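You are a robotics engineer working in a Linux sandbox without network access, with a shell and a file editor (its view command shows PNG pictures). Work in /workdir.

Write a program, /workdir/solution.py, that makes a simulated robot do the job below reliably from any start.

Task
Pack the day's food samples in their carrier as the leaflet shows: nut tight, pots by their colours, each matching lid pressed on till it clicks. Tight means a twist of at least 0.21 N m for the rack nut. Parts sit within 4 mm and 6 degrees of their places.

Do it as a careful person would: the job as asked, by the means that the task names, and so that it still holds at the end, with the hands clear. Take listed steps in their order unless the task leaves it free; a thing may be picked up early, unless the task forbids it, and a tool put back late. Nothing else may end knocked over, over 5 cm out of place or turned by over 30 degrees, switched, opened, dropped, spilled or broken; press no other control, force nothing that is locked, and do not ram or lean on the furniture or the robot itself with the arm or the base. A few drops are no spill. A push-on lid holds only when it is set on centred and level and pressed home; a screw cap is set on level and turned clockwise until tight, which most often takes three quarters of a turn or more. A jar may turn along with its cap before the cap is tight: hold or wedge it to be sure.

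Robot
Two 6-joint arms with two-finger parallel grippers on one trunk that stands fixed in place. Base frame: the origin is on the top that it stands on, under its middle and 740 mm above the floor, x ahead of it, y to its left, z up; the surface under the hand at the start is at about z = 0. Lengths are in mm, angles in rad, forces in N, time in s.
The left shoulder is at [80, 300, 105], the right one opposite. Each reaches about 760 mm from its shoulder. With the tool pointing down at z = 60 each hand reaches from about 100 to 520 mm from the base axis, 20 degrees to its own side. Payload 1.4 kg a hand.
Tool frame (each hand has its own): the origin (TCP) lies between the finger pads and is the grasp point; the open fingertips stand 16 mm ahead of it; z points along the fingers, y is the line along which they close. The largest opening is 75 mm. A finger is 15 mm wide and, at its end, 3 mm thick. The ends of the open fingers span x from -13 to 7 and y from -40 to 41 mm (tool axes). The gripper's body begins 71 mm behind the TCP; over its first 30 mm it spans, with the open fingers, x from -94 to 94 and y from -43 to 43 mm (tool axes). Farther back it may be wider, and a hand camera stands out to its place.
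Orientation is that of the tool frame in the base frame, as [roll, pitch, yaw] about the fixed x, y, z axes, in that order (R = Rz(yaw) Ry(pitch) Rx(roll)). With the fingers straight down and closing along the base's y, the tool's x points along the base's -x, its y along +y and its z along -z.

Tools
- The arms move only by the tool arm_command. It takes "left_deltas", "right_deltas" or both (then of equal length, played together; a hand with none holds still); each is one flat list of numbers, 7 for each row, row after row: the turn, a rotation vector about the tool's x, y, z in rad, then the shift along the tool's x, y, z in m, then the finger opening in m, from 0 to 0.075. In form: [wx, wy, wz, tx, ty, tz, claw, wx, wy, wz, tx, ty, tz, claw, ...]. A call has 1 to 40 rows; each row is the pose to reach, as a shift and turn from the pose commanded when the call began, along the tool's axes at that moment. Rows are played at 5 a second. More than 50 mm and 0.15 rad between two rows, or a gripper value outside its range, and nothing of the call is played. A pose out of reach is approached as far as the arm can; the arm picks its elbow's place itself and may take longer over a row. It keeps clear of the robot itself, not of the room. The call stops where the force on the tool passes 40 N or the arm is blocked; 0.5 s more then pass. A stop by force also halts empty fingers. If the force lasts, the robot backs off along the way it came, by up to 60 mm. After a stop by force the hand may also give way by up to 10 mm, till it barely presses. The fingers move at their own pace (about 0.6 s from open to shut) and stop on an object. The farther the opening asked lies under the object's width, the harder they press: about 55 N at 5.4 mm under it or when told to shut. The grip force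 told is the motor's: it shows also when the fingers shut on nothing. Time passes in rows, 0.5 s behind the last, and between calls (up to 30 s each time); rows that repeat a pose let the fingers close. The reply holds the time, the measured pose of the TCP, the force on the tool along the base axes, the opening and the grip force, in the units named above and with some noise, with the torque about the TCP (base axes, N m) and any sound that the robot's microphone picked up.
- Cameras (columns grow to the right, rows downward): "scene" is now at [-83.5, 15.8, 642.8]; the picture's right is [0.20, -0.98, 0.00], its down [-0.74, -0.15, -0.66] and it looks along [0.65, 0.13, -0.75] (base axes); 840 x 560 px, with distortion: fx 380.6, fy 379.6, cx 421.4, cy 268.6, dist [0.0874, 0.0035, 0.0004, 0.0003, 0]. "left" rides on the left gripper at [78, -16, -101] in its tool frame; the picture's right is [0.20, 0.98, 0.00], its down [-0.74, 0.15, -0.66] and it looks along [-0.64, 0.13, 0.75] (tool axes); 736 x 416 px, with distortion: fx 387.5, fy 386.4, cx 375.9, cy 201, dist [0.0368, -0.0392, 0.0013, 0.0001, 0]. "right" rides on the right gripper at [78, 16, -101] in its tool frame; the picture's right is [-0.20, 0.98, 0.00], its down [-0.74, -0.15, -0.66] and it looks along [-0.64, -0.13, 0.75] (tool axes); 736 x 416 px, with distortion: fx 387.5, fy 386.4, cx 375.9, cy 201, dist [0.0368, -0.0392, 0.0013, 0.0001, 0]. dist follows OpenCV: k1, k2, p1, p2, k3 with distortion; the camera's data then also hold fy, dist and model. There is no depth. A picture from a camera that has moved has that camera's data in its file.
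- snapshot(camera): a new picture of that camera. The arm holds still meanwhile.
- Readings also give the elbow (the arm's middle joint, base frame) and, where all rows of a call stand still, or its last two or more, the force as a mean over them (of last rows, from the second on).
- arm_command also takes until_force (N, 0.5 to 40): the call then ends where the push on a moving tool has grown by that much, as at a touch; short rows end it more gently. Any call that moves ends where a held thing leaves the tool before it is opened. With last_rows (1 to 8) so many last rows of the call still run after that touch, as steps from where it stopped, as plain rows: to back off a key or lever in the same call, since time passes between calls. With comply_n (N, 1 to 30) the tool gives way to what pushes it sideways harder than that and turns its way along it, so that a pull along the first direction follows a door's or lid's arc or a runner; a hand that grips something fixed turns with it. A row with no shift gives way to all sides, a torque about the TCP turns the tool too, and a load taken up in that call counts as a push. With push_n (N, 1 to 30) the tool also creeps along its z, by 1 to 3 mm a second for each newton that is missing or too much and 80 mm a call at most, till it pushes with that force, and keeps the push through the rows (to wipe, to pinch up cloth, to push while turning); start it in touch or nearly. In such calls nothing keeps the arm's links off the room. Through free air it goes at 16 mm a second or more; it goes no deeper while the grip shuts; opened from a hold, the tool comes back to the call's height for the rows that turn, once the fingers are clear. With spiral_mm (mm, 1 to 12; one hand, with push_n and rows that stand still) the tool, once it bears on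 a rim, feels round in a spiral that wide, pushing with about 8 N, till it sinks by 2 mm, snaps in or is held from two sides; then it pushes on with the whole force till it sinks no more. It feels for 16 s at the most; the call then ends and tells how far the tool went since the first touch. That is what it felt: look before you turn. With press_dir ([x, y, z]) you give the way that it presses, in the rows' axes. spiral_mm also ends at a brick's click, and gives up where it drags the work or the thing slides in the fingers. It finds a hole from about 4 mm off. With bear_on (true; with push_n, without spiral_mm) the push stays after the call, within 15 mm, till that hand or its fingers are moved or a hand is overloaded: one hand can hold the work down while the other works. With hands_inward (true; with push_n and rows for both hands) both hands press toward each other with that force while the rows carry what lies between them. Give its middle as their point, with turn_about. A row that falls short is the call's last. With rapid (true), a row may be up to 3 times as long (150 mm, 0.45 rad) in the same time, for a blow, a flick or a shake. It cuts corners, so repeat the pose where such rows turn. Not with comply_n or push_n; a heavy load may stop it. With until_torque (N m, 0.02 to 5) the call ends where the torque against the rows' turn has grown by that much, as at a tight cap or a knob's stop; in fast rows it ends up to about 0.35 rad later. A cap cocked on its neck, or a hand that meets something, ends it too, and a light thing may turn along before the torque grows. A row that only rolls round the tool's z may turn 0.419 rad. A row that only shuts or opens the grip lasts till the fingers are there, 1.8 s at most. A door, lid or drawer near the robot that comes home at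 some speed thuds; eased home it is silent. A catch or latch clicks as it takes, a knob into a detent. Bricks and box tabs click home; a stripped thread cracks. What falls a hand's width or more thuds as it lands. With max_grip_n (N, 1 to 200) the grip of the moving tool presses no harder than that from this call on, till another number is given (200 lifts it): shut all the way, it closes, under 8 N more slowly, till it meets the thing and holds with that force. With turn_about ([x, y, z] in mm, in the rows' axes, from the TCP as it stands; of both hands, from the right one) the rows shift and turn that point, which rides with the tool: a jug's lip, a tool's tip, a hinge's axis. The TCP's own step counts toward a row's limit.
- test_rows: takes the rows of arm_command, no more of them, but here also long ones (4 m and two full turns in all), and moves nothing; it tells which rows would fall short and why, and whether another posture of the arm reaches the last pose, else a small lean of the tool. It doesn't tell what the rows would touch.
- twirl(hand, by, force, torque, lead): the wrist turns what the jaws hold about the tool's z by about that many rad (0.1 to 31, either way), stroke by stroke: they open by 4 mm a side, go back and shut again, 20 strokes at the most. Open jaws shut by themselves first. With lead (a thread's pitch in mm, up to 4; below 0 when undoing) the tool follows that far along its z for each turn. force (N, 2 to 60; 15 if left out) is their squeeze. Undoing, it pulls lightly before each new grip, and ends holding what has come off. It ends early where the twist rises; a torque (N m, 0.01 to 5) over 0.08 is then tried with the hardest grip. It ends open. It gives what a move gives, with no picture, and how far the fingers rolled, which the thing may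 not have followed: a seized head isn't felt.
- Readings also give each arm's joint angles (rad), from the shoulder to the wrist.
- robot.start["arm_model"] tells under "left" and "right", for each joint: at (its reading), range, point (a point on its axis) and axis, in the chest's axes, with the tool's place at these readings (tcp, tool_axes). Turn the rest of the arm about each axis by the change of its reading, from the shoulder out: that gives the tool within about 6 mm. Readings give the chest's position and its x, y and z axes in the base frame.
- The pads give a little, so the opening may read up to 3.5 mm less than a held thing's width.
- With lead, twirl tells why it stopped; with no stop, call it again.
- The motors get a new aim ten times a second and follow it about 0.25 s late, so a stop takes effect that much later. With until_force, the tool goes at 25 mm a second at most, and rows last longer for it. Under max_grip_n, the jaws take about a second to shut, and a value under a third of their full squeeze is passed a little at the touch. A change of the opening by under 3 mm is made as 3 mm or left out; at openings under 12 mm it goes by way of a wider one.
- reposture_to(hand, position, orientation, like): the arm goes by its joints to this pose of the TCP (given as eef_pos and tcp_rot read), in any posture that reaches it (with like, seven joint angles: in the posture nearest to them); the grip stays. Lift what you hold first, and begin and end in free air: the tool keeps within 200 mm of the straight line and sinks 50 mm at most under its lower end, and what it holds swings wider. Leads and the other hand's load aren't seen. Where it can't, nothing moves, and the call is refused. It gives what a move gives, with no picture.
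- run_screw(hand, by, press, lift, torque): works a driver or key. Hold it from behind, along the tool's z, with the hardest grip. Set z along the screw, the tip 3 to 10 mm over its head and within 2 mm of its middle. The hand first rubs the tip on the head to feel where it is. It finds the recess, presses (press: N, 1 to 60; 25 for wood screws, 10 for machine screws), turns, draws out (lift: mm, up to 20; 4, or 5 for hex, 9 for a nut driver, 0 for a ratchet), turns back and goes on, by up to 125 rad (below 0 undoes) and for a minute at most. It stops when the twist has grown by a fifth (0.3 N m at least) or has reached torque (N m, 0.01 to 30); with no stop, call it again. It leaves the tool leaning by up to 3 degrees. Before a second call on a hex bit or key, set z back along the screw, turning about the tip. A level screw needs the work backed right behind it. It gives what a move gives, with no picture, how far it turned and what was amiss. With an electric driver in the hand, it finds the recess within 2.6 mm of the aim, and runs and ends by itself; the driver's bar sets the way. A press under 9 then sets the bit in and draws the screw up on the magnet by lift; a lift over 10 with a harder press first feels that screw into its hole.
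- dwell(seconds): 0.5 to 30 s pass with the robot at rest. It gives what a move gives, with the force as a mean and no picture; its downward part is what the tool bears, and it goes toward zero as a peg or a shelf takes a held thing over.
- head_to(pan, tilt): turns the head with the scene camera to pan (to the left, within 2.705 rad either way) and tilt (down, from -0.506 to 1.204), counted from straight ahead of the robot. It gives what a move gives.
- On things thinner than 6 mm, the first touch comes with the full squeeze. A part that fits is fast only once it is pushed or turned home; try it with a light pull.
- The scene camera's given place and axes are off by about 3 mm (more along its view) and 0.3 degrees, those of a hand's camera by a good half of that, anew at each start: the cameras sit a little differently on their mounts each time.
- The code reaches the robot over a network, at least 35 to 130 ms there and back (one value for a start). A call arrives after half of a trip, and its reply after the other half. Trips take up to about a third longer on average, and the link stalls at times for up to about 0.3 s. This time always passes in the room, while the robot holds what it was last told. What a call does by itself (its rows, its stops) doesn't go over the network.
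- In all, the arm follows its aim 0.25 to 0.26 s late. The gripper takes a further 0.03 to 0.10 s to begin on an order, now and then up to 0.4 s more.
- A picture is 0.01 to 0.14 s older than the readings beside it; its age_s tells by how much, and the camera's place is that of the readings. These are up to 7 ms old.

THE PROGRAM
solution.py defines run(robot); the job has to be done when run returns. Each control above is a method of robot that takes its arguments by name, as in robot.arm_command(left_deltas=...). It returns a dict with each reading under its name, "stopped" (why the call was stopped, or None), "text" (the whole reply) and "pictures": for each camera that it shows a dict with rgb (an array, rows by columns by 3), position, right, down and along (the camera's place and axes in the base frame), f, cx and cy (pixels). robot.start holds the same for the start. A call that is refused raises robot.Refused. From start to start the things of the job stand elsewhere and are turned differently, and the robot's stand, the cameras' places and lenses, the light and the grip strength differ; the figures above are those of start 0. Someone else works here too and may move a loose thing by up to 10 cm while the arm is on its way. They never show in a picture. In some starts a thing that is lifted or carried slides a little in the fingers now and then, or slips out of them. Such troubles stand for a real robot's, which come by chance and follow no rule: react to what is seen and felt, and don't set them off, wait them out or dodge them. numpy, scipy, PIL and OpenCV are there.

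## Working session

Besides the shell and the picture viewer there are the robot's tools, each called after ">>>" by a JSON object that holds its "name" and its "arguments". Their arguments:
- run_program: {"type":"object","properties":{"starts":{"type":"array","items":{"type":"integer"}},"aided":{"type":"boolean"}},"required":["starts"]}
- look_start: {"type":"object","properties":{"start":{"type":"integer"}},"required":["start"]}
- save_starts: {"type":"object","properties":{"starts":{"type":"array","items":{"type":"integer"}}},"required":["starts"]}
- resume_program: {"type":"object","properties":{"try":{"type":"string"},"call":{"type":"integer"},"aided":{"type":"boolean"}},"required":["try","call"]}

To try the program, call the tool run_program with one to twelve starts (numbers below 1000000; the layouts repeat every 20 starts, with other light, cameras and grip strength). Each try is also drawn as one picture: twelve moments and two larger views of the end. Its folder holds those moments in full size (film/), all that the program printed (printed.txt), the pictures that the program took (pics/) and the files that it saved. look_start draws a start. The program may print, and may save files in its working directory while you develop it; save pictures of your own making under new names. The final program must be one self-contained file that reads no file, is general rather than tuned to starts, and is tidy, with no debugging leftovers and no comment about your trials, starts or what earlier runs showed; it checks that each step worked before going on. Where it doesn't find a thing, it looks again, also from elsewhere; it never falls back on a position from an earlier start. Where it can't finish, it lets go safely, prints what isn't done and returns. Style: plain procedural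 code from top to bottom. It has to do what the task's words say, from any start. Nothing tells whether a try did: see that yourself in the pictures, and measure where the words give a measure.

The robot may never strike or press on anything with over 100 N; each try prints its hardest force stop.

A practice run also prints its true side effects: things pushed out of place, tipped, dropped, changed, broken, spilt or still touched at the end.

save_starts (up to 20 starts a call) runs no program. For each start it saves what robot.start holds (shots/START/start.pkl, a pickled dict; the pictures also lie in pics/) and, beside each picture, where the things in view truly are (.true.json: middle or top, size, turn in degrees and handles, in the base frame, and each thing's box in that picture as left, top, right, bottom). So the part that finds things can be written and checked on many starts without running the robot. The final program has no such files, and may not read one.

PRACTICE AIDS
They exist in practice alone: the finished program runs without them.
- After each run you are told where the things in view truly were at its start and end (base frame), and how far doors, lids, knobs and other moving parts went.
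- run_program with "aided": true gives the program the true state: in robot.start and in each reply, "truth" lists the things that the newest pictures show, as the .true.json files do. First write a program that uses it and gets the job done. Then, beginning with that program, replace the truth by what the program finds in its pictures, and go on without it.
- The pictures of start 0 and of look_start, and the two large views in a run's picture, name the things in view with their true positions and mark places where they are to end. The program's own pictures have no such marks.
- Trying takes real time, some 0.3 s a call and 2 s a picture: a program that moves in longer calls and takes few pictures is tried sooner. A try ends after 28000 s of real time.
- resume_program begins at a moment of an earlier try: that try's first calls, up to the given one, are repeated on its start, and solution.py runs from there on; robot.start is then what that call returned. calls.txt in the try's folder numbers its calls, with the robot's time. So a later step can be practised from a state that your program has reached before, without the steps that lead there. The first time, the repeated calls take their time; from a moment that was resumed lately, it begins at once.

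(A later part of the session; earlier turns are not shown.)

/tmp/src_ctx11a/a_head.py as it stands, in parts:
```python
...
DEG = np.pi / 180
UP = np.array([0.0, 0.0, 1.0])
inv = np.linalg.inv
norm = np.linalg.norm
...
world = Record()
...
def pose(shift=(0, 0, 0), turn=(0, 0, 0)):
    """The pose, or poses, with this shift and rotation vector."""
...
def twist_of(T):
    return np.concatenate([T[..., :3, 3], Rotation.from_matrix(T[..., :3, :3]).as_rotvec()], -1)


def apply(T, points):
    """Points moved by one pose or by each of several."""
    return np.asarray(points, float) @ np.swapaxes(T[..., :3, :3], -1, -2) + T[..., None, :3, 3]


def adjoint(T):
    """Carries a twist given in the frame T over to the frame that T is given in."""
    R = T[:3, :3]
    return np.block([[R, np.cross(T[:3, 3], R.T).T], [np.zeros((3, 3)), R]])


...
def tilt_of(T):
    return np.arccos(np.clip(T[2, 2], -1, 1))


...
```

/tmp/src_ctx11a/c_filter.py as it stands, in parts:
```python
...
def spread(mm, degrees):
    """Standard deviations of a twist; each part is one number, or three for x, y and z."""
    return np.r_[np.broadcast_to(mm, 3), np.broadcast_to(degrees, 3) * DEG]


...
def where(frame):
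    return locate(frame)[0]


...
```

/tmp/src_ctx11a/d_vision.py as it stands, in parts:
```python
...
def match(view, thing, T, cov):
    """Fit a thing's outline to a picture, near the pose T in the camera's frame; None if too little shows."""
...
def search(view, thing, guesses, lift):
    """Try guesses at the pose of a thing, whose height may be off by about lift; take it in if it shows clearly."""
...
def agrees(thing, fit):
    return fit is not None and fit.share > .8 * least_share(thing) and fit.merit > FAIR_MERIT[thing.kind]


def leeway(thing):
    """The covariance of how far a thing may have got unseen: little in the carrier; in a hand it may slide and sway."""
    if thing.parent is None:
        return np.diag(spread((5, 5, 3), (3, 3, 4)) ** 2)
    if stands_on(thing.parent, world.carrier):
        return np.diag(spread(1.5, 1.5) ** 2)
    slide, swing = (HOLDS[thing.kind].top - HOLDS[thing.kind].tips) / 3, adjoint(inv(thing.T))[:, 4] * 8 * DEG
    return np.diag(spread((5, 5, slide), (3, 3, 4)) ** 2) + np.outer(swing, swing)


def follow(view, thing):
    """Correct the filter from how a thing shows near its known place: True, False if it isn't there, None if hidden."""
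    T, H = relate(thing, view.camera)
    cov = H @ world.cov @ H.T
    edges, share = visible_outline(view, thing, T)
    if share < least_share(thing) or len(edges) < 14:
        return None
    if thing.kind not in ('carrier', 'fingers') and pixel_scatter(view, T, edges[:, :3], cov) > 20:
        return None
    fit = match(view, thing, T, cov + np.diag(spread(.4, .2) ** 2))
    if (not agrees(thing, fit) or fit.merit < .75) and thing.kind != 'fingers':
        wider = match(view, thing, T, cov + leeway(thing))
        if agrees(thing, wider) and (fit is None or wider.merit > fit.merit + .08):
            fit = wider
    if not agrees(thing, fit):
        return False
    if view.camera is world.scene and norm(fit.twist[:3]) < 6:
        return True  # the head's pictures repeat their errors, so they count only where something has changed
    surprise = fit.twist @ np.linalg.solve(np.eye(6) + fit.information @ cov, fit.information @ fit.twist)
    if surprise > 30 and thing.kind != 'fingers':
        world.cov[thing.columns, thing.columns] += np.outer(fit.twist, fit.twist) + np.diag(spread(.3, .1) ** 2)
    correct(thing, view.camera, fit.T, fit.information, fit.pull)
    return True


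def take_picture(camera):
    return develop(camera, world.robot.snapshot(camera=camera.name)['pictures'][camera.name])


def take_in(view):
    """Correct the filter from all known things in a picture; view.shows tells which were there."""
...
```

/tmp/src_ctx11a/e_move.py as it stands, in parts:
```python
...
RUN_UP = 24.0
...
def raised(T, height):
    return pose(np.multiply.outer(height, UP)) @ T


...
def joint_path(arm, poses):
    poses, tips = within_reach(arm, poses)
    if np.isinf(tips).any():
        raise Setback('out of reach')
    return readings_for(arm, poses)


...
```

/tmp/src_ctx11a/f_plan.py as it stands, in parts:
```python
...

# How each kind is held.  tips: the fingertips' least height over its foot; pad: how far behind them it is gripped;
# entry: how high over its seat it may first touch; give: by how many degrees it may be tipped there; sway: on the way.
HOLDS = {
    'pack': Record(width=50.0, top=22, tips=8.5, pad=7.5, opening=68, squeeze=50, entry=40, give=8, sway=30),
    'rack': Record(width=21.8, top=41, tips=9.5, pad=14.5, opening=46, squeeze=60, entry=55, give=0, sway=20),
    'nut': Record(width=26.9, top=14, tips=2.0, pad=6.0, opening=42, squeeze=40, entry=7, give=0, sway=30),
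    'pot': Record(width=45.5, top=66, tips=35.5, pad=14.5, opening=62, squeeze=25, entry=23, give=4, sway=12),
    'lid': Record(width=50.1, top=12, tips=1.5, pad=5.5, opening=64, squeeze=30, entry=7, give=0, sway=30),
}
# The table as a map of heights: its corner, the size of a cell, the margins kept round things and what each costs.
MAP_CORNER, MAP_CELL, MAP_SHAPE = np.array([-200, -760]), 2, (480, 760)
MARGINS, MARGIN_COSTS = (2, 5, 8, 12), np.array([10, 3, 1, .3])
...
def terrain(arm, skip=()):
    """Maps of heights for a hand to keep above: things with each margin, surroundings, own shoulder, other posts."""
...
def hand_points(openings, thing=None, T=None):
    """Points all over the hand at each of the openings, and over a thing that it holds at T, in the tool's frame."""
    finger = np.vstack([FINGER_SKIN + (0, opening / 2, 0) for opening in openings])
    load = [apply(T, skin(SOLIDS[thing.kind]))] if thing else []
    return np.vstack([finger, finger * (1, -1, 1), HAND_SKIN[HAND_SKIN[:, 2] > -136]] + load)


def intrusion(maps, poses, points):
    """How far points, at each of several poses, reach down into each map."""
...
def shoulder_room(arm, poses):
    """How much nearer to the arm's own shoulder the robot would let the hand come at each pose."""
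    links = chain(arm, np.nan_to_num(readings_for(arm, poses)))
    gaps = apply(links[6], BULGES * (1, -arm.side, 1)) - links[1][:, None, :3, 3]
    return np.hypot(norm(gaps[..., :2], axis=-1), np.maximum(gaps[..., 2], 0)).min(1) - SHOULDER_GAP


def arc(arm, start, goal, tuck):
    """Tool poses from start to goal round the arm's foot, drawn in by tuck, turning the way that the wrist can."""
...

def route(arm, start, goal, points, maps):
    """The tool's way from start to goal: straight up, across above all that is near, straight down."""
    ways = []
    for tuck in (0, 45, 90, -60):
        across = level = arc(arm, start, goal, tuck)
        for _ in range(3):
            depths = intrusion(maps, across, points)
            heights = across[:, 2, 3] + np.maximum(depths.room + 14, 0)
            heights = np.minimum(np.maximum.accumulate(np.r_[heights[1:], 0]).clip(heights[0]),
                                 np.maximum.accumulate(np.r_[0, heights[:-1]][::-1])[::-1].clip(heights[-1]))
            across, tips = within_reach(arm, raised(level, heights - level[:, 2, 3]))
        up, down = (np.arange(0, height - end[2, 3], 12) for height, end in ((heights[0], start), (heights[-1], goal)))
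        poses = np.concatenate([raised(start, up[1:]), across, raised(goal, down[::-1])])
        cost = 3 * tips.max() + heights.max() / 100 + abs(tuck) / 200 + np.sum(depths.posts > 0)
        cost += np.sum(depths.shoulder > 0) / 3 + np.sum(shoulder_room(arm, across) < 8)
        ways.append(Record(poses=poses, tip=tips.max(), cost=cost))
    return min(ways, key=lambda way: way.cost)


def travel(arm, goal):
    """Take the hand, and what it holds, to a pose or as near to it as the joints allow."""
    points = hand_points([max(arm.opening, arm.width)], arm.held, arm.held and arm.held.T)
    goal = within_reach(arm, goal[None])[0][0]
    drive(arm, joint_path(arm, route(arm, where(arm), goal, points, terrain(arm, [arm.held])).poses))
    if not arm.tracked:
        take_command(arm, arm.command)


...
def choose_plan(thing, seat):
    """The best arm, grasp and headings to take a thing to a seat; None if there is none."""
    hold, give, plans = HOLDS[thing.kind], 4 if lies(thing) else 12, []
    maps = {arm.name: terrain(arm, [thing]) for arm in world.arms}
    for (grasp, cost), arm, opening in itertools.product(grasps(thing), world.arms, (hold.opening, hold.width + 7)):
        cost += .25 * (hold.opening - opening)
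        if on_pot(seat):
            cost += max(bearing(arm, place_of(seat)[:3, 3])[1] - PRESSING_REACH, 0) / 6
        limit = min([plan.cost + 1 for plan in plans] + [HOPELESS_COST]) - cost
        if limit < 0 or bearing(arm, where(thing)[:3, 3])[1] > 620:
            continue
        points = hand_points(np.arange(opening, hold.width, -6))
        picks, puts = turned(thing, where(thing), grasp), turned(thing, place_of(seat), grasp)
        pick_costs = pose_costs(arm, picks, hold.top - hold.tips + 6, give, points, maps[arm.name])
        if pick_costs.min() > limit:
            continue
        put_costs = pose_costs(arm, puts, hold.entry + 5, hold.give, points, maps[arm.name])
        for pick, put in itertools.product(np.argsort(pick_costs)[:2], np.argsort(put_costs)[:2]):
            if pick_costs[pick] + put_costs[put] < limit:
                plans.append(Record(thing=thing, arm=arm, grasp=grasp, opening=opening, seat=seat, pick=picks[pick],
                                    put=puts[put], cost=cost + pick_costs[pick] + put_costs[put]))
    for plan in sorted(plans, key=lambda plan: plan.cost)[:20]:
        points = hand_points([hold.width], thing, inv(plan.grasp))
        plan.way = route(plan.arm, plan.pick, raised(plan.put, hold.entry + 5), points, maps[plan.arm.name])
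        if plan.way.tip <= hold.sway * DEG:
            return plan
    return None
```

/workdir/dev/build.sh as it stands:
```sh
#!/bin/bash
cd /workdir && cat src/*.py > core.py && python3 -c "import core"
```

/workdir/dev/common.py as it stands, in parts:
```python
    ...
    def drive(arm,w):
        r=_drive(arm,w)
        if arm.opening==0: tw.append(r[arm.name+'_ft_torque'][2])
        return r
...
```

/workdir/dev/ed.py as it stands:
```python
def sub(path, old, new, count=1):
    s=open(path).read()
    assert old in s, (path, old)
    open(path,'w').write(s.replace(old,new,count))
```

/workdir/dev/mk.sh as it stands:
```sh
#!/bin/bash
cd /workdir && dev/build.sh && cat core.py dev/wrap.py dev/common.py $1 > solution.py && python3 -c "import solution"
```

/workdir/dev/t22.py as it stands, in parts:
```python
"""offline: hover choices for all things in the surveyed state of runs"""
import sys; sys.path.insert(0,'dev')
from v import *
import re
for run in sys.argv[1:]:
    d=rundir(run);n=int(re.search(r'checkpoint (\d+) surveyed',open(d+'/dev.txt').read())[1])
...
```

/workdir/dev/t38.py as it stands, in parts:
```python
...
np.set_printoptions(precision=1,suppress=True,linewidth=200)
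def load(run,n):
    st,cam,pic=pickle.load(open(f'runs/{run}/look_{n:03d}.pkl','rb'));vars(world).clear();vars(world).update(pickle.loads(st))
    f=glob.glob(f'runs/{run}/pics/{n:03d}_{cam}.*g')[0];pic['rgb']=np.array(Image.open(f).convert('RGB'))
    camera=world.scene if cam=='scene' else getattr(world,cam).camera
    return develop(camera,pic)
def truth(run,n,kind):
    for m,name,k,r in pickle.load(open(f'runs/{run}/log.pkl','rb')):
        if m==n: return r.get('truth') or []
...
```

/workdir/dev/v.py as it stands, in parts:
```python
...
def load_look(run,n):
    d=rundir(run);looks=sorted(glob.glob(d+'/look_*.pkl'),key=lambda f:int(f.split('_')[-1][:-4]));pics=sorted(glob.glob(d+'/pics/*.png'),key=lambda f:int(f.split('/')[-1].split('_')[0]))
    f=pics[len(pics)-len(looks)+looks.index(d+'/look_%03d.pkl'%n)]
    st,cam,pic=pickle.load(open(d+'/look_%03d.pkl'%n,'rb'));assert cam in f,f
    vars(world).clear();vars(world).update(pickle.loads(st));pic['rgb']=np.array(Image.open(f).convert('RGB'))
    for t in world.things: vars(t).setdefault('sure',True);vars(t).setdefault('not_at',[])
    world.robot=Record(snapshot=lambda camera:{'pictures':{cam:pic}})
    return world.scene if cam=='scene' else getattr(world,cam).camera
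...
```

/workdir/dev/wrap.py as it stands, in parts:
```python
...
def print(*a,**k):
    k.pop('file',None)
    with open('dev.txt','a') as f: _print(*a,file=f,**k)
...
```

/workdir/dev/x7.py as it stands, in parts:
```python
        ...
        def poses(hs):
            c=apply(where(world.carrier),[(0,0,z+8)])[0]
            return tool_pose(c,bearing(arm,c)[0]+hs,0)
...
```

```bash
cd /workdir && python3 - <<'E'
import re
s=open('dev/t38.py').read()
a=s.index('def load(');b=s.index('def truth')
s=s[:a]+"sys.path.insert(0,'dev')\nfrom v import load_look\ndef load(run,n): return take_picture(load_look(run,n))\n"+s[b:]
open('dev/t38.py','w').write(s)
E
python3 dev/t38.py
```

```text
041_start47 355 yellow pot est [375.37 -73.96 115.94] true [379.0, -90.0, 93.0] 33 1.0s
    0.87 0.8 26 -30 [381.0, -92.0, 94.0] 35
    0.87 0.8 13 -30 [381.0, -91.0, 94.0] 35
    0.58 0.8 13 -15 [378.0, -82.0, 97.0] 22
041_start47 361 yellow pot est [377.1  -76.71  91.31] true [378.0, -85.0, 95.0] 35 0.9s
    0.83 0.9 0 -30 [382.0, -86.0, 98.0] 37
    0.54 0.8 13 -15 [378.0, -84.0, 88.0] 19
    0.5 0.8 0 -15 [379.0, -79.0, 95.0] 18
032_start42 319 blue pot est [409.18 138.38 112.16] true [411.0, 136.0, 90.0] 3 1.1s
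    0.84 0.9 26 0 [410.0, 137.0, 90.0] 2
    0.75 0.9 13 0 [410.0, 138.0, 90.0] 2
    0.54 0.8 13 -15 [414.0, 138.0, 90.0] 15
034_start108 290 blue pot est [298.85 -34.34 117.42] true [300.0, -30.0, 91.0] 2 1.2s
    0.74 0.9 26 0 [299.0, -34.0, 91.0] 3
    0.74 0.9 13 0 [299.0, -34.0, 91.0] 3
    0.68 0.9 13 -15 [301.0, -34.0, 95.0] 14
034_start112 272 red pot est [369.4  173.49 112.8 ] true [368.0, 171.0, 113.0] 0 1.2s
    0.9 0.8 13 0 [369.0, 173.0, 113.0] 0
    0.89 0.8 0 0 [369.0, 173.0, 113.0] 0
    0.54 0.8 0 15 [369.0, 173.0, 110.0] 7
031_start37 347 green pot est [132.56  63.38 112.74] true [130.0, 63.0, 112.0] 1 1.0s
    0.65 0.8 13 0 [135.0, 67.0, 104.0] 4
    0.55 0.9 0 0 [133.0, 64.0, 112.0] 2
    0.5 0.9 0 -30 [134.0, 70.0, 113.0] 28
027_start12 429 green lid est [292.39 169.06 137.99] true [288.0, 165.0, 138.0] 2 0.8s
    0.59 0.8 6 0 [292.0, 169.0, 138.0] 2
    0.59 0.8 3 0 [292.0, 169.0, 138.0] 2
    0.59 0.8 0 0 [292.0, 169.0, 138.0] 2
029_start34 377 green lid est [268.42  62.84 136.22] true [270.0, 65.0, 137.0] 1 0.9s
    0.67 0.9 3 15 [268.0, 62.0, 138.0] 3
    0.65 0.8 6 0 [269.0, 63.0, 137.0] 3
    0.65 0.8 0 0 [268.0, 62.0, 137.0] 2
030_start47 447 yellow lid est [383.53 -74.67 134.  ] true [376.0, -72.0, 134.0] 0 0.8s
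    0.65 0.8 0 0 [383.0, -74.0, 134.0] 0
    0.63 0.9 6 0 [383.0, -74.0, 134.0] 0
    0.61 0.8 6 15 [382.0, -75.0, 136.0] 3
031_start37 436 green lid est [132.4   62.45 137.2 ] true [131.0, 62.0, 137.0] 1 0.8s
    0.58 0.8 6 0 [133.0, 63.0, 137.0] 2
    0.56 0.8 0 0 [133.0, 63.0, 137.0] 2
    0.51 0.9 3 15 [133.0, 61.0, 139.0] 1
033_start102 390 green lid est [315.67  56.68 133.46] true [317.0, 63.0, 135.0] 1 0.8s
    0.58 0.9 3 0 [314.0, 57.0, 135.0] 0
    0.58 0.8 6 0 [314.0, 57.0, 135.0] 0
    0.58 0.8 0 0 [314.0, 57.0, 135.0] 0
033_start107 381 yellow lid est [381.78 -73.49 136.63] true [377.0, -72.0, 137.0] 0 0.8s
    0.69 0.8 6 15 [381.0, -74.0, 138.0] 2
    0.67 0.9 6 0 [381.0, -74.0, 138.0] 2
    0.67 0.8 0 0 [381.0, -74.0, 138.0] 2
```

```bash
cd /workdir && python3 - <<'E'
import sys; sys.path.insert(0,'dev')
from ed import sub
sub('src/f_plan.py','''# How each kind is held.  tips: the fingertips' least height over its foot; pad: how far behind them it is gripped;
# entry: how high over its seat it may first touch; give: by how many degrees it may be tipped there; sway: on the way.
HOLDS = {
    'pack': Record(width=50.0, top=22, tips=8.5, pad=7.5, opening=68, squeeze=50, entry=40, give=8, sway=30),
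    'rack': Record(width=21.8, top=41, tips=9.5, pad=14.5, opening=46, squeeze=60, entry=55, give=0, sway=20),
    'nut': Record(width=26.9, top=14, tips=2.0, pad=6.0, opening=42, squeeze=40, entry=7, give=0, sway=30),
    'pot': Record(width=45.5, top=66, tips=35.5, pad=14.5, opening=62, squeeze=25, entry=23, give=4, sway=12),
    'lid': Record(width=50.1, top=12, tips=1.5, pad=5.5, opening=64, squeeze=30, entry=7, give=0, sway=30),
}
''','''# How each kind is held.  tips: the fingertips' least height over its foot; pad: how far behind them it is gripped;
# slide: how far it can slide down in the fingers; entry: how high over its seat it may first touch;
# give: by how many degrees it may be tipped there; sway: and on the way.
HOLDS = {
    'pack': Record(width=50.0, top=22, tips=8.5, pad=7.5, slide=9, opening=68, squeeze=50, entry=40, give=8, sway=30),
    'rack': Record(width=21.8, top=41, tips=9.5, pad=14.5, slide=26, opening=46, squeeze=60, entry=55, give=0, sway=20),
    'nut': Record(width=26.9, top=14, tips=2.0, pad=6.0, slide=8, opening=42, squeeze=40, entry=7, give=0, sway=30),
    'pot': Record(width=45.5, top=66, tips=35.5, pad=14.5, slide=26, opening=62, squeeze=25, entry=23, give=4, sway=15),
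    'lid': Record(width=50.1, top=12, tips=1.5, pad=5.5, slide=6, opening=64, squeeze=30, entry=7, give=0, sway=30),
}
''')
sub('src/f_plan.py','''def route(arm, start, goal, points, maps):
    """The tool's way from start to goal: straight up, across above all that is near, straight down."""
    ways = []
    for tuck in (0, 45, 90, -60):
        across = level = arc(arm, start, goal, tuck)
        for _ in range(3):
            depths = intrusion(maps, across, points)
            heights = across[:, 2, 3] + np.maximum(depths.room + 14, 0)
''','''def route(arm, start, goal, points, maps, hold=None):
    """The tool's way from start to goal: straight up, across above all that is near, straight down.

    Where the joints allow it, the way is high enough even for a thing that slides down in the fingers.
    """
    ways, full_gap = [], hold.slide + 8 if hold else 14
    for tuck, gap in itertools.product((0, 45, 90, -60), {14, full_gap}):
        across = level = arc(arm, start, goal, tuck)
        for _ in range(3):
            depths = intrusion(maps, across, points)
            heights = across[:, 2, 3] + np.maximum(depths.room + gap, 0)
''')
sub('src/f_plan.py','''        cost = 3 * tips.max() + heights.max() / 100 + abs(tuck) / 200 + np.sum(depths.posts > 0)
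        cost += np.sum(depths.shoulder > 0) / 3 + np.sum(shoulder_room(arm, across) < 8)
        ways.append(Record(poses=poses, tip=tips.max(), cost=cost))
''','''        steady = not hold or tips.max() <= hold.sway * DEG
        cost = 3 * tips.max() + 2 * (not steady) + heights.max() / 100 + abs(tuck) / 200 + (full_gap - gap) / 15
        cost += np.sum(depths.posts > 0) + np.sum(depths.shoulder > 0) / 3 + np.sum(shoulder_room(arm, across) < 8)
        ways.append(Record(poses=poses, steady=steady, cost=cost))
''')
sub('src/f_plan.py','''    drive(arm, joint_path(arm, route(arm, where(arm), goal, points, terrain(arm, [arm.held])).poses))
''','''    way = route(arm, where(arm), goal, points, terrain(arm, [arm.held]), arm.held and HOLDS[arm.held.kind])
    drive(arm, joint_path(arm, way.poses))
''')
sub('src/f_plan.py','''        plan.way = route(plan.arm, plan.pick, raised(plan.put, hold.entry + 5), points, maps[plan.arm.name])
        if plan.way.tip <= hold.sway * DEG:
''','''        if route(plan.arm, plan.pick, raised(plan.put, hold.entry + 5), points, maps[plan.arm.name], hold).steady:
''')
sub('src/d_vision.py','''    slide, swing = (HOLDS[thing.kind].top - HOLDS[thing.kind].tips) / 3, adjoint(inv(thing.T))[:, 4] * 8 * DEG
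    return np.diag(spread((5, 5, slide), (3, 3, 4)) ** 2) + np.outer(swing, swing)
''','''    swing = adjoint(inv(thing.T))[:, 4] * 8 * DEG
    return np.diag(spread((5, 5, 1 + HOLDS[thing.kind].slide / 3), (3, 3, 4)) ** 2) + np.outer(swing, swing)


def search_in_hand(view, thing, T):
    """A clear fit of a held thing that has slid or swung far from its pose T in the camera's frame; else None."""
    hold, fits = HOLDS[thing.kind], []
    pad = inv(thing.T) @ pose((0, 0, 16.5 - hold.pad))
    for slide, swing in itertools.product(np.linspace(0, hold.slide, 3), np.arange(-45, 46, 15) * DEG):
        guess = T @ pad @ pose(turn=(0, swing, 0)) @ inv(pad) @ pose(-slide * UP)
        fit = match(view, thing, guess, np.diag(spread(3.5, 3.5) ** 2))
        if agrees(thing, fit) and fit.merit > .7:
            fit.twist = twist_of(inv(T) @ fit.T)
            fits.append(fit)
    return max(fits, key=lambda fit: fit.merit, default=None)
''')
sub('src/d_vision.py','''            fit = wider
    if not agrees(thing, fit):
''','''            fit = wider
    if any(thing is arm.held for arm in world.arms) and (fit is None or fit.merit < .6):
        fit = search_in_hand(view, thing, T) or fit
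    if not agrees(thing, fit):
''')
E
grep -n "way\.\|\.tip\b" dev/wrap.py dev/common.py src/*.py | cut -c1-260
cat > dev/t39.py <<'E'
import sys;sys.path.insert(0,'dev')
from t38 import *
for run,n in [('041_start47',355),('041_start47',361),('032_start42',319),('034_start108',290),('034_start112',272),('031_start37',347),('029_start34',377),('033_start107',381)]:
    view=load(run,n);arm=view.camera.parent;thing=arm.held;hold=HOLDS[thing.kind];t0=time.time()
    c0=apply(where(thing),[(0,0,hold.top/2)])[0];take_in(view);c=apply(where(thing),[(0,0,hold.top/2)])[0]
    tr=min(truth(run,n,0),key=lambda t:norm(np.array(t.get('centre',(1e3,0,0)))-c),default={})
    print(run,n,thing.name,view.shows[thing.name],c0,'->',c,round(tilt_of(where(thing))/DEG),'true',tr.get('centre'),tr.get('tilt'),'%.1fs'%(time.time()-t0))
E
dev/build.sh; python3 dev/t39.py
```

```text
dev/common.py:9:    print('PLAN',p.thing.name,a.name,'open',p.opening,'lean %2.0f shift %2.0f z%2.0f'%(np.arctan2(p.grasp[0,2],-p.grasp[2,2])/DEG,p.grasp[0,3],p.grasp[2,3]),'pick',f(p.pick),'put',f(p.put),'cost %.1f tip %.0f top %.0f'%(p.cost,p.way.tip/DEG,p.w
src/d_vision.py:321:    """The covariance of how far a thing may have got unseen: little in the carrier; in a hand it may slide and sway."""
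src/e_move.py:9:    """The tool at a point with its camera behind it as seen along heading, and its tips leaning that way."""
src/f_plan.py:5:# give: by how many degrees it may be tipped there; sway: and on the way.
src/f_plan.py:128:    return min(ways, key=lambda way: way.cost)
src/f_plan.py:136:    drive(arm, joint_path(arm, way.poses))
src/g_find.py:4:    """Swing an arm aside, out of the head's view and the other arm's way."""
src/h_job.py:102:    The touch pushes the soft arm aside, so the circle's middle is set off the other way.
src/h_job.py:115:    """Set the held thing on a seat; tells whether it went all the way."""
041_start47 355 yellow pot True [375.37 -73.96 115.94] -> [381.85 -91.85  94.77] 35 true [379.0, -90.0, 93.0] 33 1.3s
041_start47 361 yellow pot False [377.1  -76.71  91.31] -> [377.25 -76.61  90.97] 2 true [378.0, -85.0, 95.0] 35 1.2s
032_start42 319 blue pot True [409.18 138.38 112.16] -> [409.92 137.13  90.36] 2 true [411.0, 136.0, 90.0] 3 0.3s
034_start108 290 blue pot True [298.85 -34.34 117.42] -> [299.91 -33.7   91.57] 3 true [300.0, -30.0, 91.0] 2 0.5s
034_start112 272 red pot True [369.4  173.49 112.8 ] -> [368.61 173.39 113.97] 0 true [368.0, 171.0, 113.0] 0 0.2s
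031_start37 347 green pot True [132.56  63.38 112.74] -> [133.41  64.76 112.13] 1 true [130.0, 63.0, 112.0] 1 0.4s
029_start34 377 green lid True [268.42  62.84 136.22] -> [268.11  62.9  136.99] 2 true [270.0, 65.0, 137.0] 1 0.4s
033_start107 381 yellow lid True [381.78 -73.49 136.63] -> [381.14 -74.04 138.39] 2 true [377.0, -72.0, 137.0] 0 0.5s
```

```bash
cd /workdir && sed -n 1,14p dev/common.py | cut -c1-420
```

```text
_rehearse,_come_down,_lower_in,_move,_stow,_tighten,_survey,_set_down,_let_go,_find,_jiggle,_press,_run,_pick_up,_search=rehearse,come_down,lower_in,move,stow,tighten,survey,set_down,let_go,find,jiggle,press,run,pick_up,search
def rehearse(arm,aim,clear,last,tol,check):
    def chk():
        T=raised(aim(),last);a=where(arm)[:3,3]-T[:3,3];check();T=raised(aim(),last);d=bearing(arm,T[:3,3])[0]
        R=np.array([spoke(d),spoke(d+np.pi/2),UP]);print('    rehearse at %.0f: track'%last,(R@a).round(1),'miss',(R@(where(arm)[:3,3]-T[:3,3])).round(1),'rot',(twist_of(where(arm)@inv(T))[3:]/DEG).round(1),'trim',(arm.trim*1e3).round())
    _rehearse(arm,aim,clear,last,tol,chk)
def show(p):
    a=p.arm;f=lambda T:'r%3.0f h%4.0f'%(bearing(a,T[:3,3])[1],wrap(heading_of(T)-bearing(a,T[:3,3])[0])/DEG)
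    print('PLAN',p.thing.name,a.name,'open',p.opening,'lean %2.0f shift %2.0f z%2.0f'%(np.arctan2(p.grasp[0,2],-p.grasp[2,2])/DEG,p.grasp[0,3],p.grasp[2,3]),'pick',f(p.pick),'put',f(p.put),'cost %.1f tip %.0f top %.0f'%(p.cost,p.way.tip/DEG,p.way.poses[:,2,3].max()),'' if p.seat.parent is not None else 'RELAY')
def tline(th):
    t=truth_of(th);return '%s: true %s z%s yaw %s tilt %s'%(th.name,t['centre'][:2],t['foot_top_z'],t['yaw'],t['tilt']) if t else th.name+': no truth'
def tr(*ths):
    for th in ths: print('   ',tline(th),'est',(where(th)[:3,3]).round(1),'yaw %.1f'%(yaw_of(where(th))/DEG))
def ft(arm,r): print('   F',r[arm.name+'_force'],'M',r[arm.name+'_ft_torque'],'w',r[arm.name+'_width'],'ff',r[arm.name+'_finger_force'],'tcp',where(arm)[:3,3].round(1))
```

```bash
cd /workdir && python3 - <<'E'
import sys; sys.path.insert(0,'dev')
from ed import sub
sub('dev/common.py',"""    print('PLAN',p.thing.name""","""    h=HOLDS[p.thing.kind];way=route(a,p.pick,raised(p.put,h.entry+5),hand_points([h.width],p.thing,inv(p.grasp)),terrain(a,[p.thing]),h)
    tip=np.arccos(np.clip((way.poses@inv(p.grasp))[:,2,2],-1,1)).max()
    print('PLAN',p.thing.name""")
sub('dev/common.py',"p.way.tip/DEG,p.way.poses[:,2,3].max()","tip/DEG,way.poses[:,2,3].max()")
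E
cat > dev/t40.py <<'E'
"""routes of held things, old and new clearance"""
import sys,re;sys.path.insert(0,'dev')
from t38 import *
import multiprocessing as mp
def one(run):
    out=[];L=open(f'runs/{run}/dev.txt').read().split('\n');seen=set()
    for i,l in enumerate(L):
        if not l.strip().startswith('gripped'): continue
        n=[int(m.group(1)) for x in L[:i] for m in [re.match(r'\s*look (\d+) ',x)] if m][-1]
        n2=[int(m.group(1)) for x in L[i:] for m in [re.match(r'\s*look (\d+) ',x)] if m][0]
        vars(world).clear();vars(world).update(pickle.loads(pickle.load(open(f'runs/{run}/look_{n2:03d}.pkl','rb'))[0]))
        for a in world.arms:
            if a.held and a.held.kind in('pot','rack') and a.plan.seat.parent:
                p=a.plan;h=HOLDS[p.thing.kind];pts=hand_points([h.width],p.thing,inv(p.grasp));maps=terrain(a,[p.thing]);t0=time.time()
                way=route(a,p.pick,raised(p.put,h.entry+5+RUN_UP),pts,maps,h);t=time.time()-t0
                tip=np.arccos(np.clip((way.poses@inv(p.grasp))[:,2,2],-1,1)).max()/DEG
                d=intrusion(maps,way.poses,pts).room;moving=np.r_[0,norm(np.diff(way.poses[:,:2,3],axis=0),axis=1)]>1
                out.append('%s %.0f/%.0f/%.0f'%(p.thing.name[0]+p.thing.kind[0],tip,way.poses[:,2,3].max(),-d[moving].max()))
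    return run+': '+'  '.join(out)+' %.2fs'%t
runs=sorted(d.split('/')[-1] for d in glob.glob('runs/034*')+glob.glob('runs/041*'))
with mp.Pool(8) as P: print('\n'.join(P.map(one,runs)))
E
dev/build.sh; python3 dev/t40.py
```

```text
034_start100: rr 2/170/34  rp 0/145/34  gp 0/157/34 1.60s
034_start101: rr 2/170/34  rp 8/197/34  gp 0/145/34  bp 2/153/34  yp 0/145/34 1.51s
034_start103: rr 0/169/34  bp 0/154/34  rp 2/159/34  yp 1/144/34  gp 0/145/34 0.80s
034_start104: rr 0/169/34  yp 1/157/34  bp 0/160/34  gp 0/145/34  rp 0/154/34 1.13s
034_start106: rr 0/169/34  gp 4/181/34  yp 8/196/34  rp 2/146/34  bp 0/145/34 0.88s
034_start108: rr 2/170/34  rp 0/157/34  gp 8/197/34  bp 2/153/34  yp 0/154/34 1.61s
034_start109: rr 0/169/34  rp 10/195/34  gp 2/146/34  bp 0/154/34  yp 0/145/34 1.53s
034_start111: rr 2/169/34  yp 3/157/34  bp 0/145/34  gp 0/145/34  rp 0/154/34 1.04s
034_start112: rr 2/171/34  rp 2/145/34  rp 1/144/34  gp 0/195/34  bp 0/154/34  yp 2/146/34 1.33s
034_start114: rr 0/169/34  rp 8/196/34  gp 2/160/34  bp 2/153/34  yp 0/154/34 1.77s
034_start115: rr 0/169/34  gp 2/154/34  rp 0/145/34  yp 2/154/34  bp 0/145/34 1.09s
034_start116: rr 2/170/34  rp 0/157/34  gp 8/197/34  bp 2/153/34  yp 0/154/34 1.36s
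041_start40: rr 2/170/34  rp 2/146/34  yp 0/146/34  bp 3/154/34  gp 6/195/34 1.45s
041_start41: rr 2/169/34  rp 8/196/34  gp 2/145/34  bp 2/153/34  yp 0/145/34 1.65s
041_start42: rr 2/174/34  bp 4/196/34  rp 2/160/34  yp 0/145/34  gp 2/146/34 0.87s
041_start43: rr 0/169/34  bp 0/154/34  rp 2/160/34  yp 0/144/34  gp 0/148/34 1.59s
041_start44: rr 0/169/34  yp 0/158/34  bp 0/159/34  rp 4/155/34  gp 2/154/34 1.49s
041_start45: rr 0/169/34  rp 1/157/34  gp 6/197/34  bp 2/154/34  yp 1/154/34 1.36s
041_start46: rr 0/169/34  gp 2/173/34  yp 8/196/34  rp 2/145/34  bp 1/145/34 0.98s
041_start47: rr 0/169/34  bp 0/157/34  rp 6/156/34  yp 2/146/34 1.42s
041_start48: rr 2/170/34  rp 1/160/34  gp 8/197/34  gp 10/197/34  bp 2/153/34  yp 9/154/34 0.39s
041_start49: rr 0/169/34  rp 10/195/34  gp 3/145/34  bp 0/154/34  yp 0/145/34 0.90s
041_start50: rr 0/169/34  rp 2/160/34  gp 2/159/34  bp 2/153/34  yp 0/153/34 0.77s
041_start51: rr 2/171/34  yp 2/157/34  bp 2/145/34  gp 0/145/34  rp 0/154/34 0.35s
```

```bash
cd /workdir && python3 - <<'E'
import re,glob
n=0
for f in sorted(glob.glob('runs/0[1-4]*/dev.txt')):
    L=open(f).read().split('\n');n+=1
    for i,l in enumerate(L):
        if re.match(r'\s*\[\d+ arm_command.*left the tool',l):
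            row=re.search(r'row (\d+)',l).group(1)
            nxt=[x.strip() for x in L[i+1:i+40] if ' true ' in x][:1]
            prev=[x for x in L[:i] if x.startswith('PLAN')][-1].split(' open')[0][5:]
            k=len([x for x in L[max(j for j in range(i) if L[j].startswith('PLAN')):i] if 'rehearse' in x or 'gripped' in x or 'lower_in' in x])
            print(f[5:-8],prev,'row',row,'|',(nxt or [''])[0][:80].split(' est')[0].replace('.0',''),'|',L[-3][:22])
print(n)
E
```

```text
Traceback (most recent call last):
  File "<stdin>", line 9, in <module>
IndexError: list index out of range
```

```bash
cd /workdir && python3 - <<'E'
import re,glob
n=0
for f in sorted(glob.glob('runs/0[2-4]*/dev.txt')):
    L=open(f).read().split('\n');n+=1
    for i,l in enumerate(L):
        if re.match(r'\s*\[\d+ arm_command.*left the tool',l):
            row=re.search(r'row (\d+)',l).group(1)
            nxt=[x.strip() for x in L[i+1:i+40] if ' true ' in x][:1]
            prev=([x for x in L[:i] if x.startswith('PLAN')] or ['     ?'])[-1].split(' open')[0][5:]
            print(f[5:-8],prev,'row',row,'|',(nxt or [''])[0][:80].split(' est')[0].replace('.0','').replace('np.float64',''),'|',L[-3][:22])
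print(n)
E
```

```text
024_start1 yellow pot right row 7 | yellow pot: true [205, -296] z[4, 70] yaw -87 tilt 0 | The carrier is packed.
024_start4 nut right row 7 | nut: true [323, 18] z[91, 105] yaw -86 tilt 0 | Not done: the pots
024_start4 nut right row 7 | nut: true [323, 19] z[91, 105] yaw -88 tilt 0 | Not done: the pots
024_start4 nut right row 1 | nut: true [323, 19] z[91, 105] yaw -92 tilt 0 | Not done: the pots
028_start39 cold pack 1 left row 20 | cold pack 1: true [265, 126] z[17, 49] yaw -129 tilt 5 | The carrier is packed.
028_start6 cold pack 2 left row 6 | cold pack 2: true [211, 264] z[4, 26] yaw -88 tilt 0 | The carrier is packed.
029_start34 cold pack 2 left row 9 | cold pack 2: true [232, 246] z[4, 26] yaw -89 tilt 0 | The carrier is packed.
029_start59 cold pack 2 left row 7 | cold pack 2: true [161, 224] z[4, 26] yaw -89 tilt 0 | The carrier is packed.
030_start41 red pot right row 6 | red pot: true [340, -296] z[4, 70] yaw -90 tilt 0 | Not done: the lids
032_start33 red pot right row 2 |  | Not done: the pots, th
032_start47 rack left row 11 | rack: true [422, 189] z[12, 53] yaw -105 tilt 0 | Not done: the pots, th
032_start47 green pot right row 1 |  | Not done: the pots, th
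034_start100 green pot right row 12 | green pot: true [352, -175] z[4, 70] yaw -84 tilt 0 | Not done: the pots, th
034_start100 blue pot right row 12 |  | Not done: the pots, th
041_start47 cold pack 2 left row 5 | cold pack 2: true [302, 217] z[4, 26] yaw -89 tilt 0 | Not done: the pots, th
041_start51 rack left row 9 | rack: true [425, 353] z[12, 53] yaw -85 tilt 0 | The carrier is packed.
92
```

```bash
cd /workdir && dev/mk.sh dev/x0.py && awk 'length>120{print FILENAME": "FNR": "length}' src/*.py
```

```text
(no output)
```

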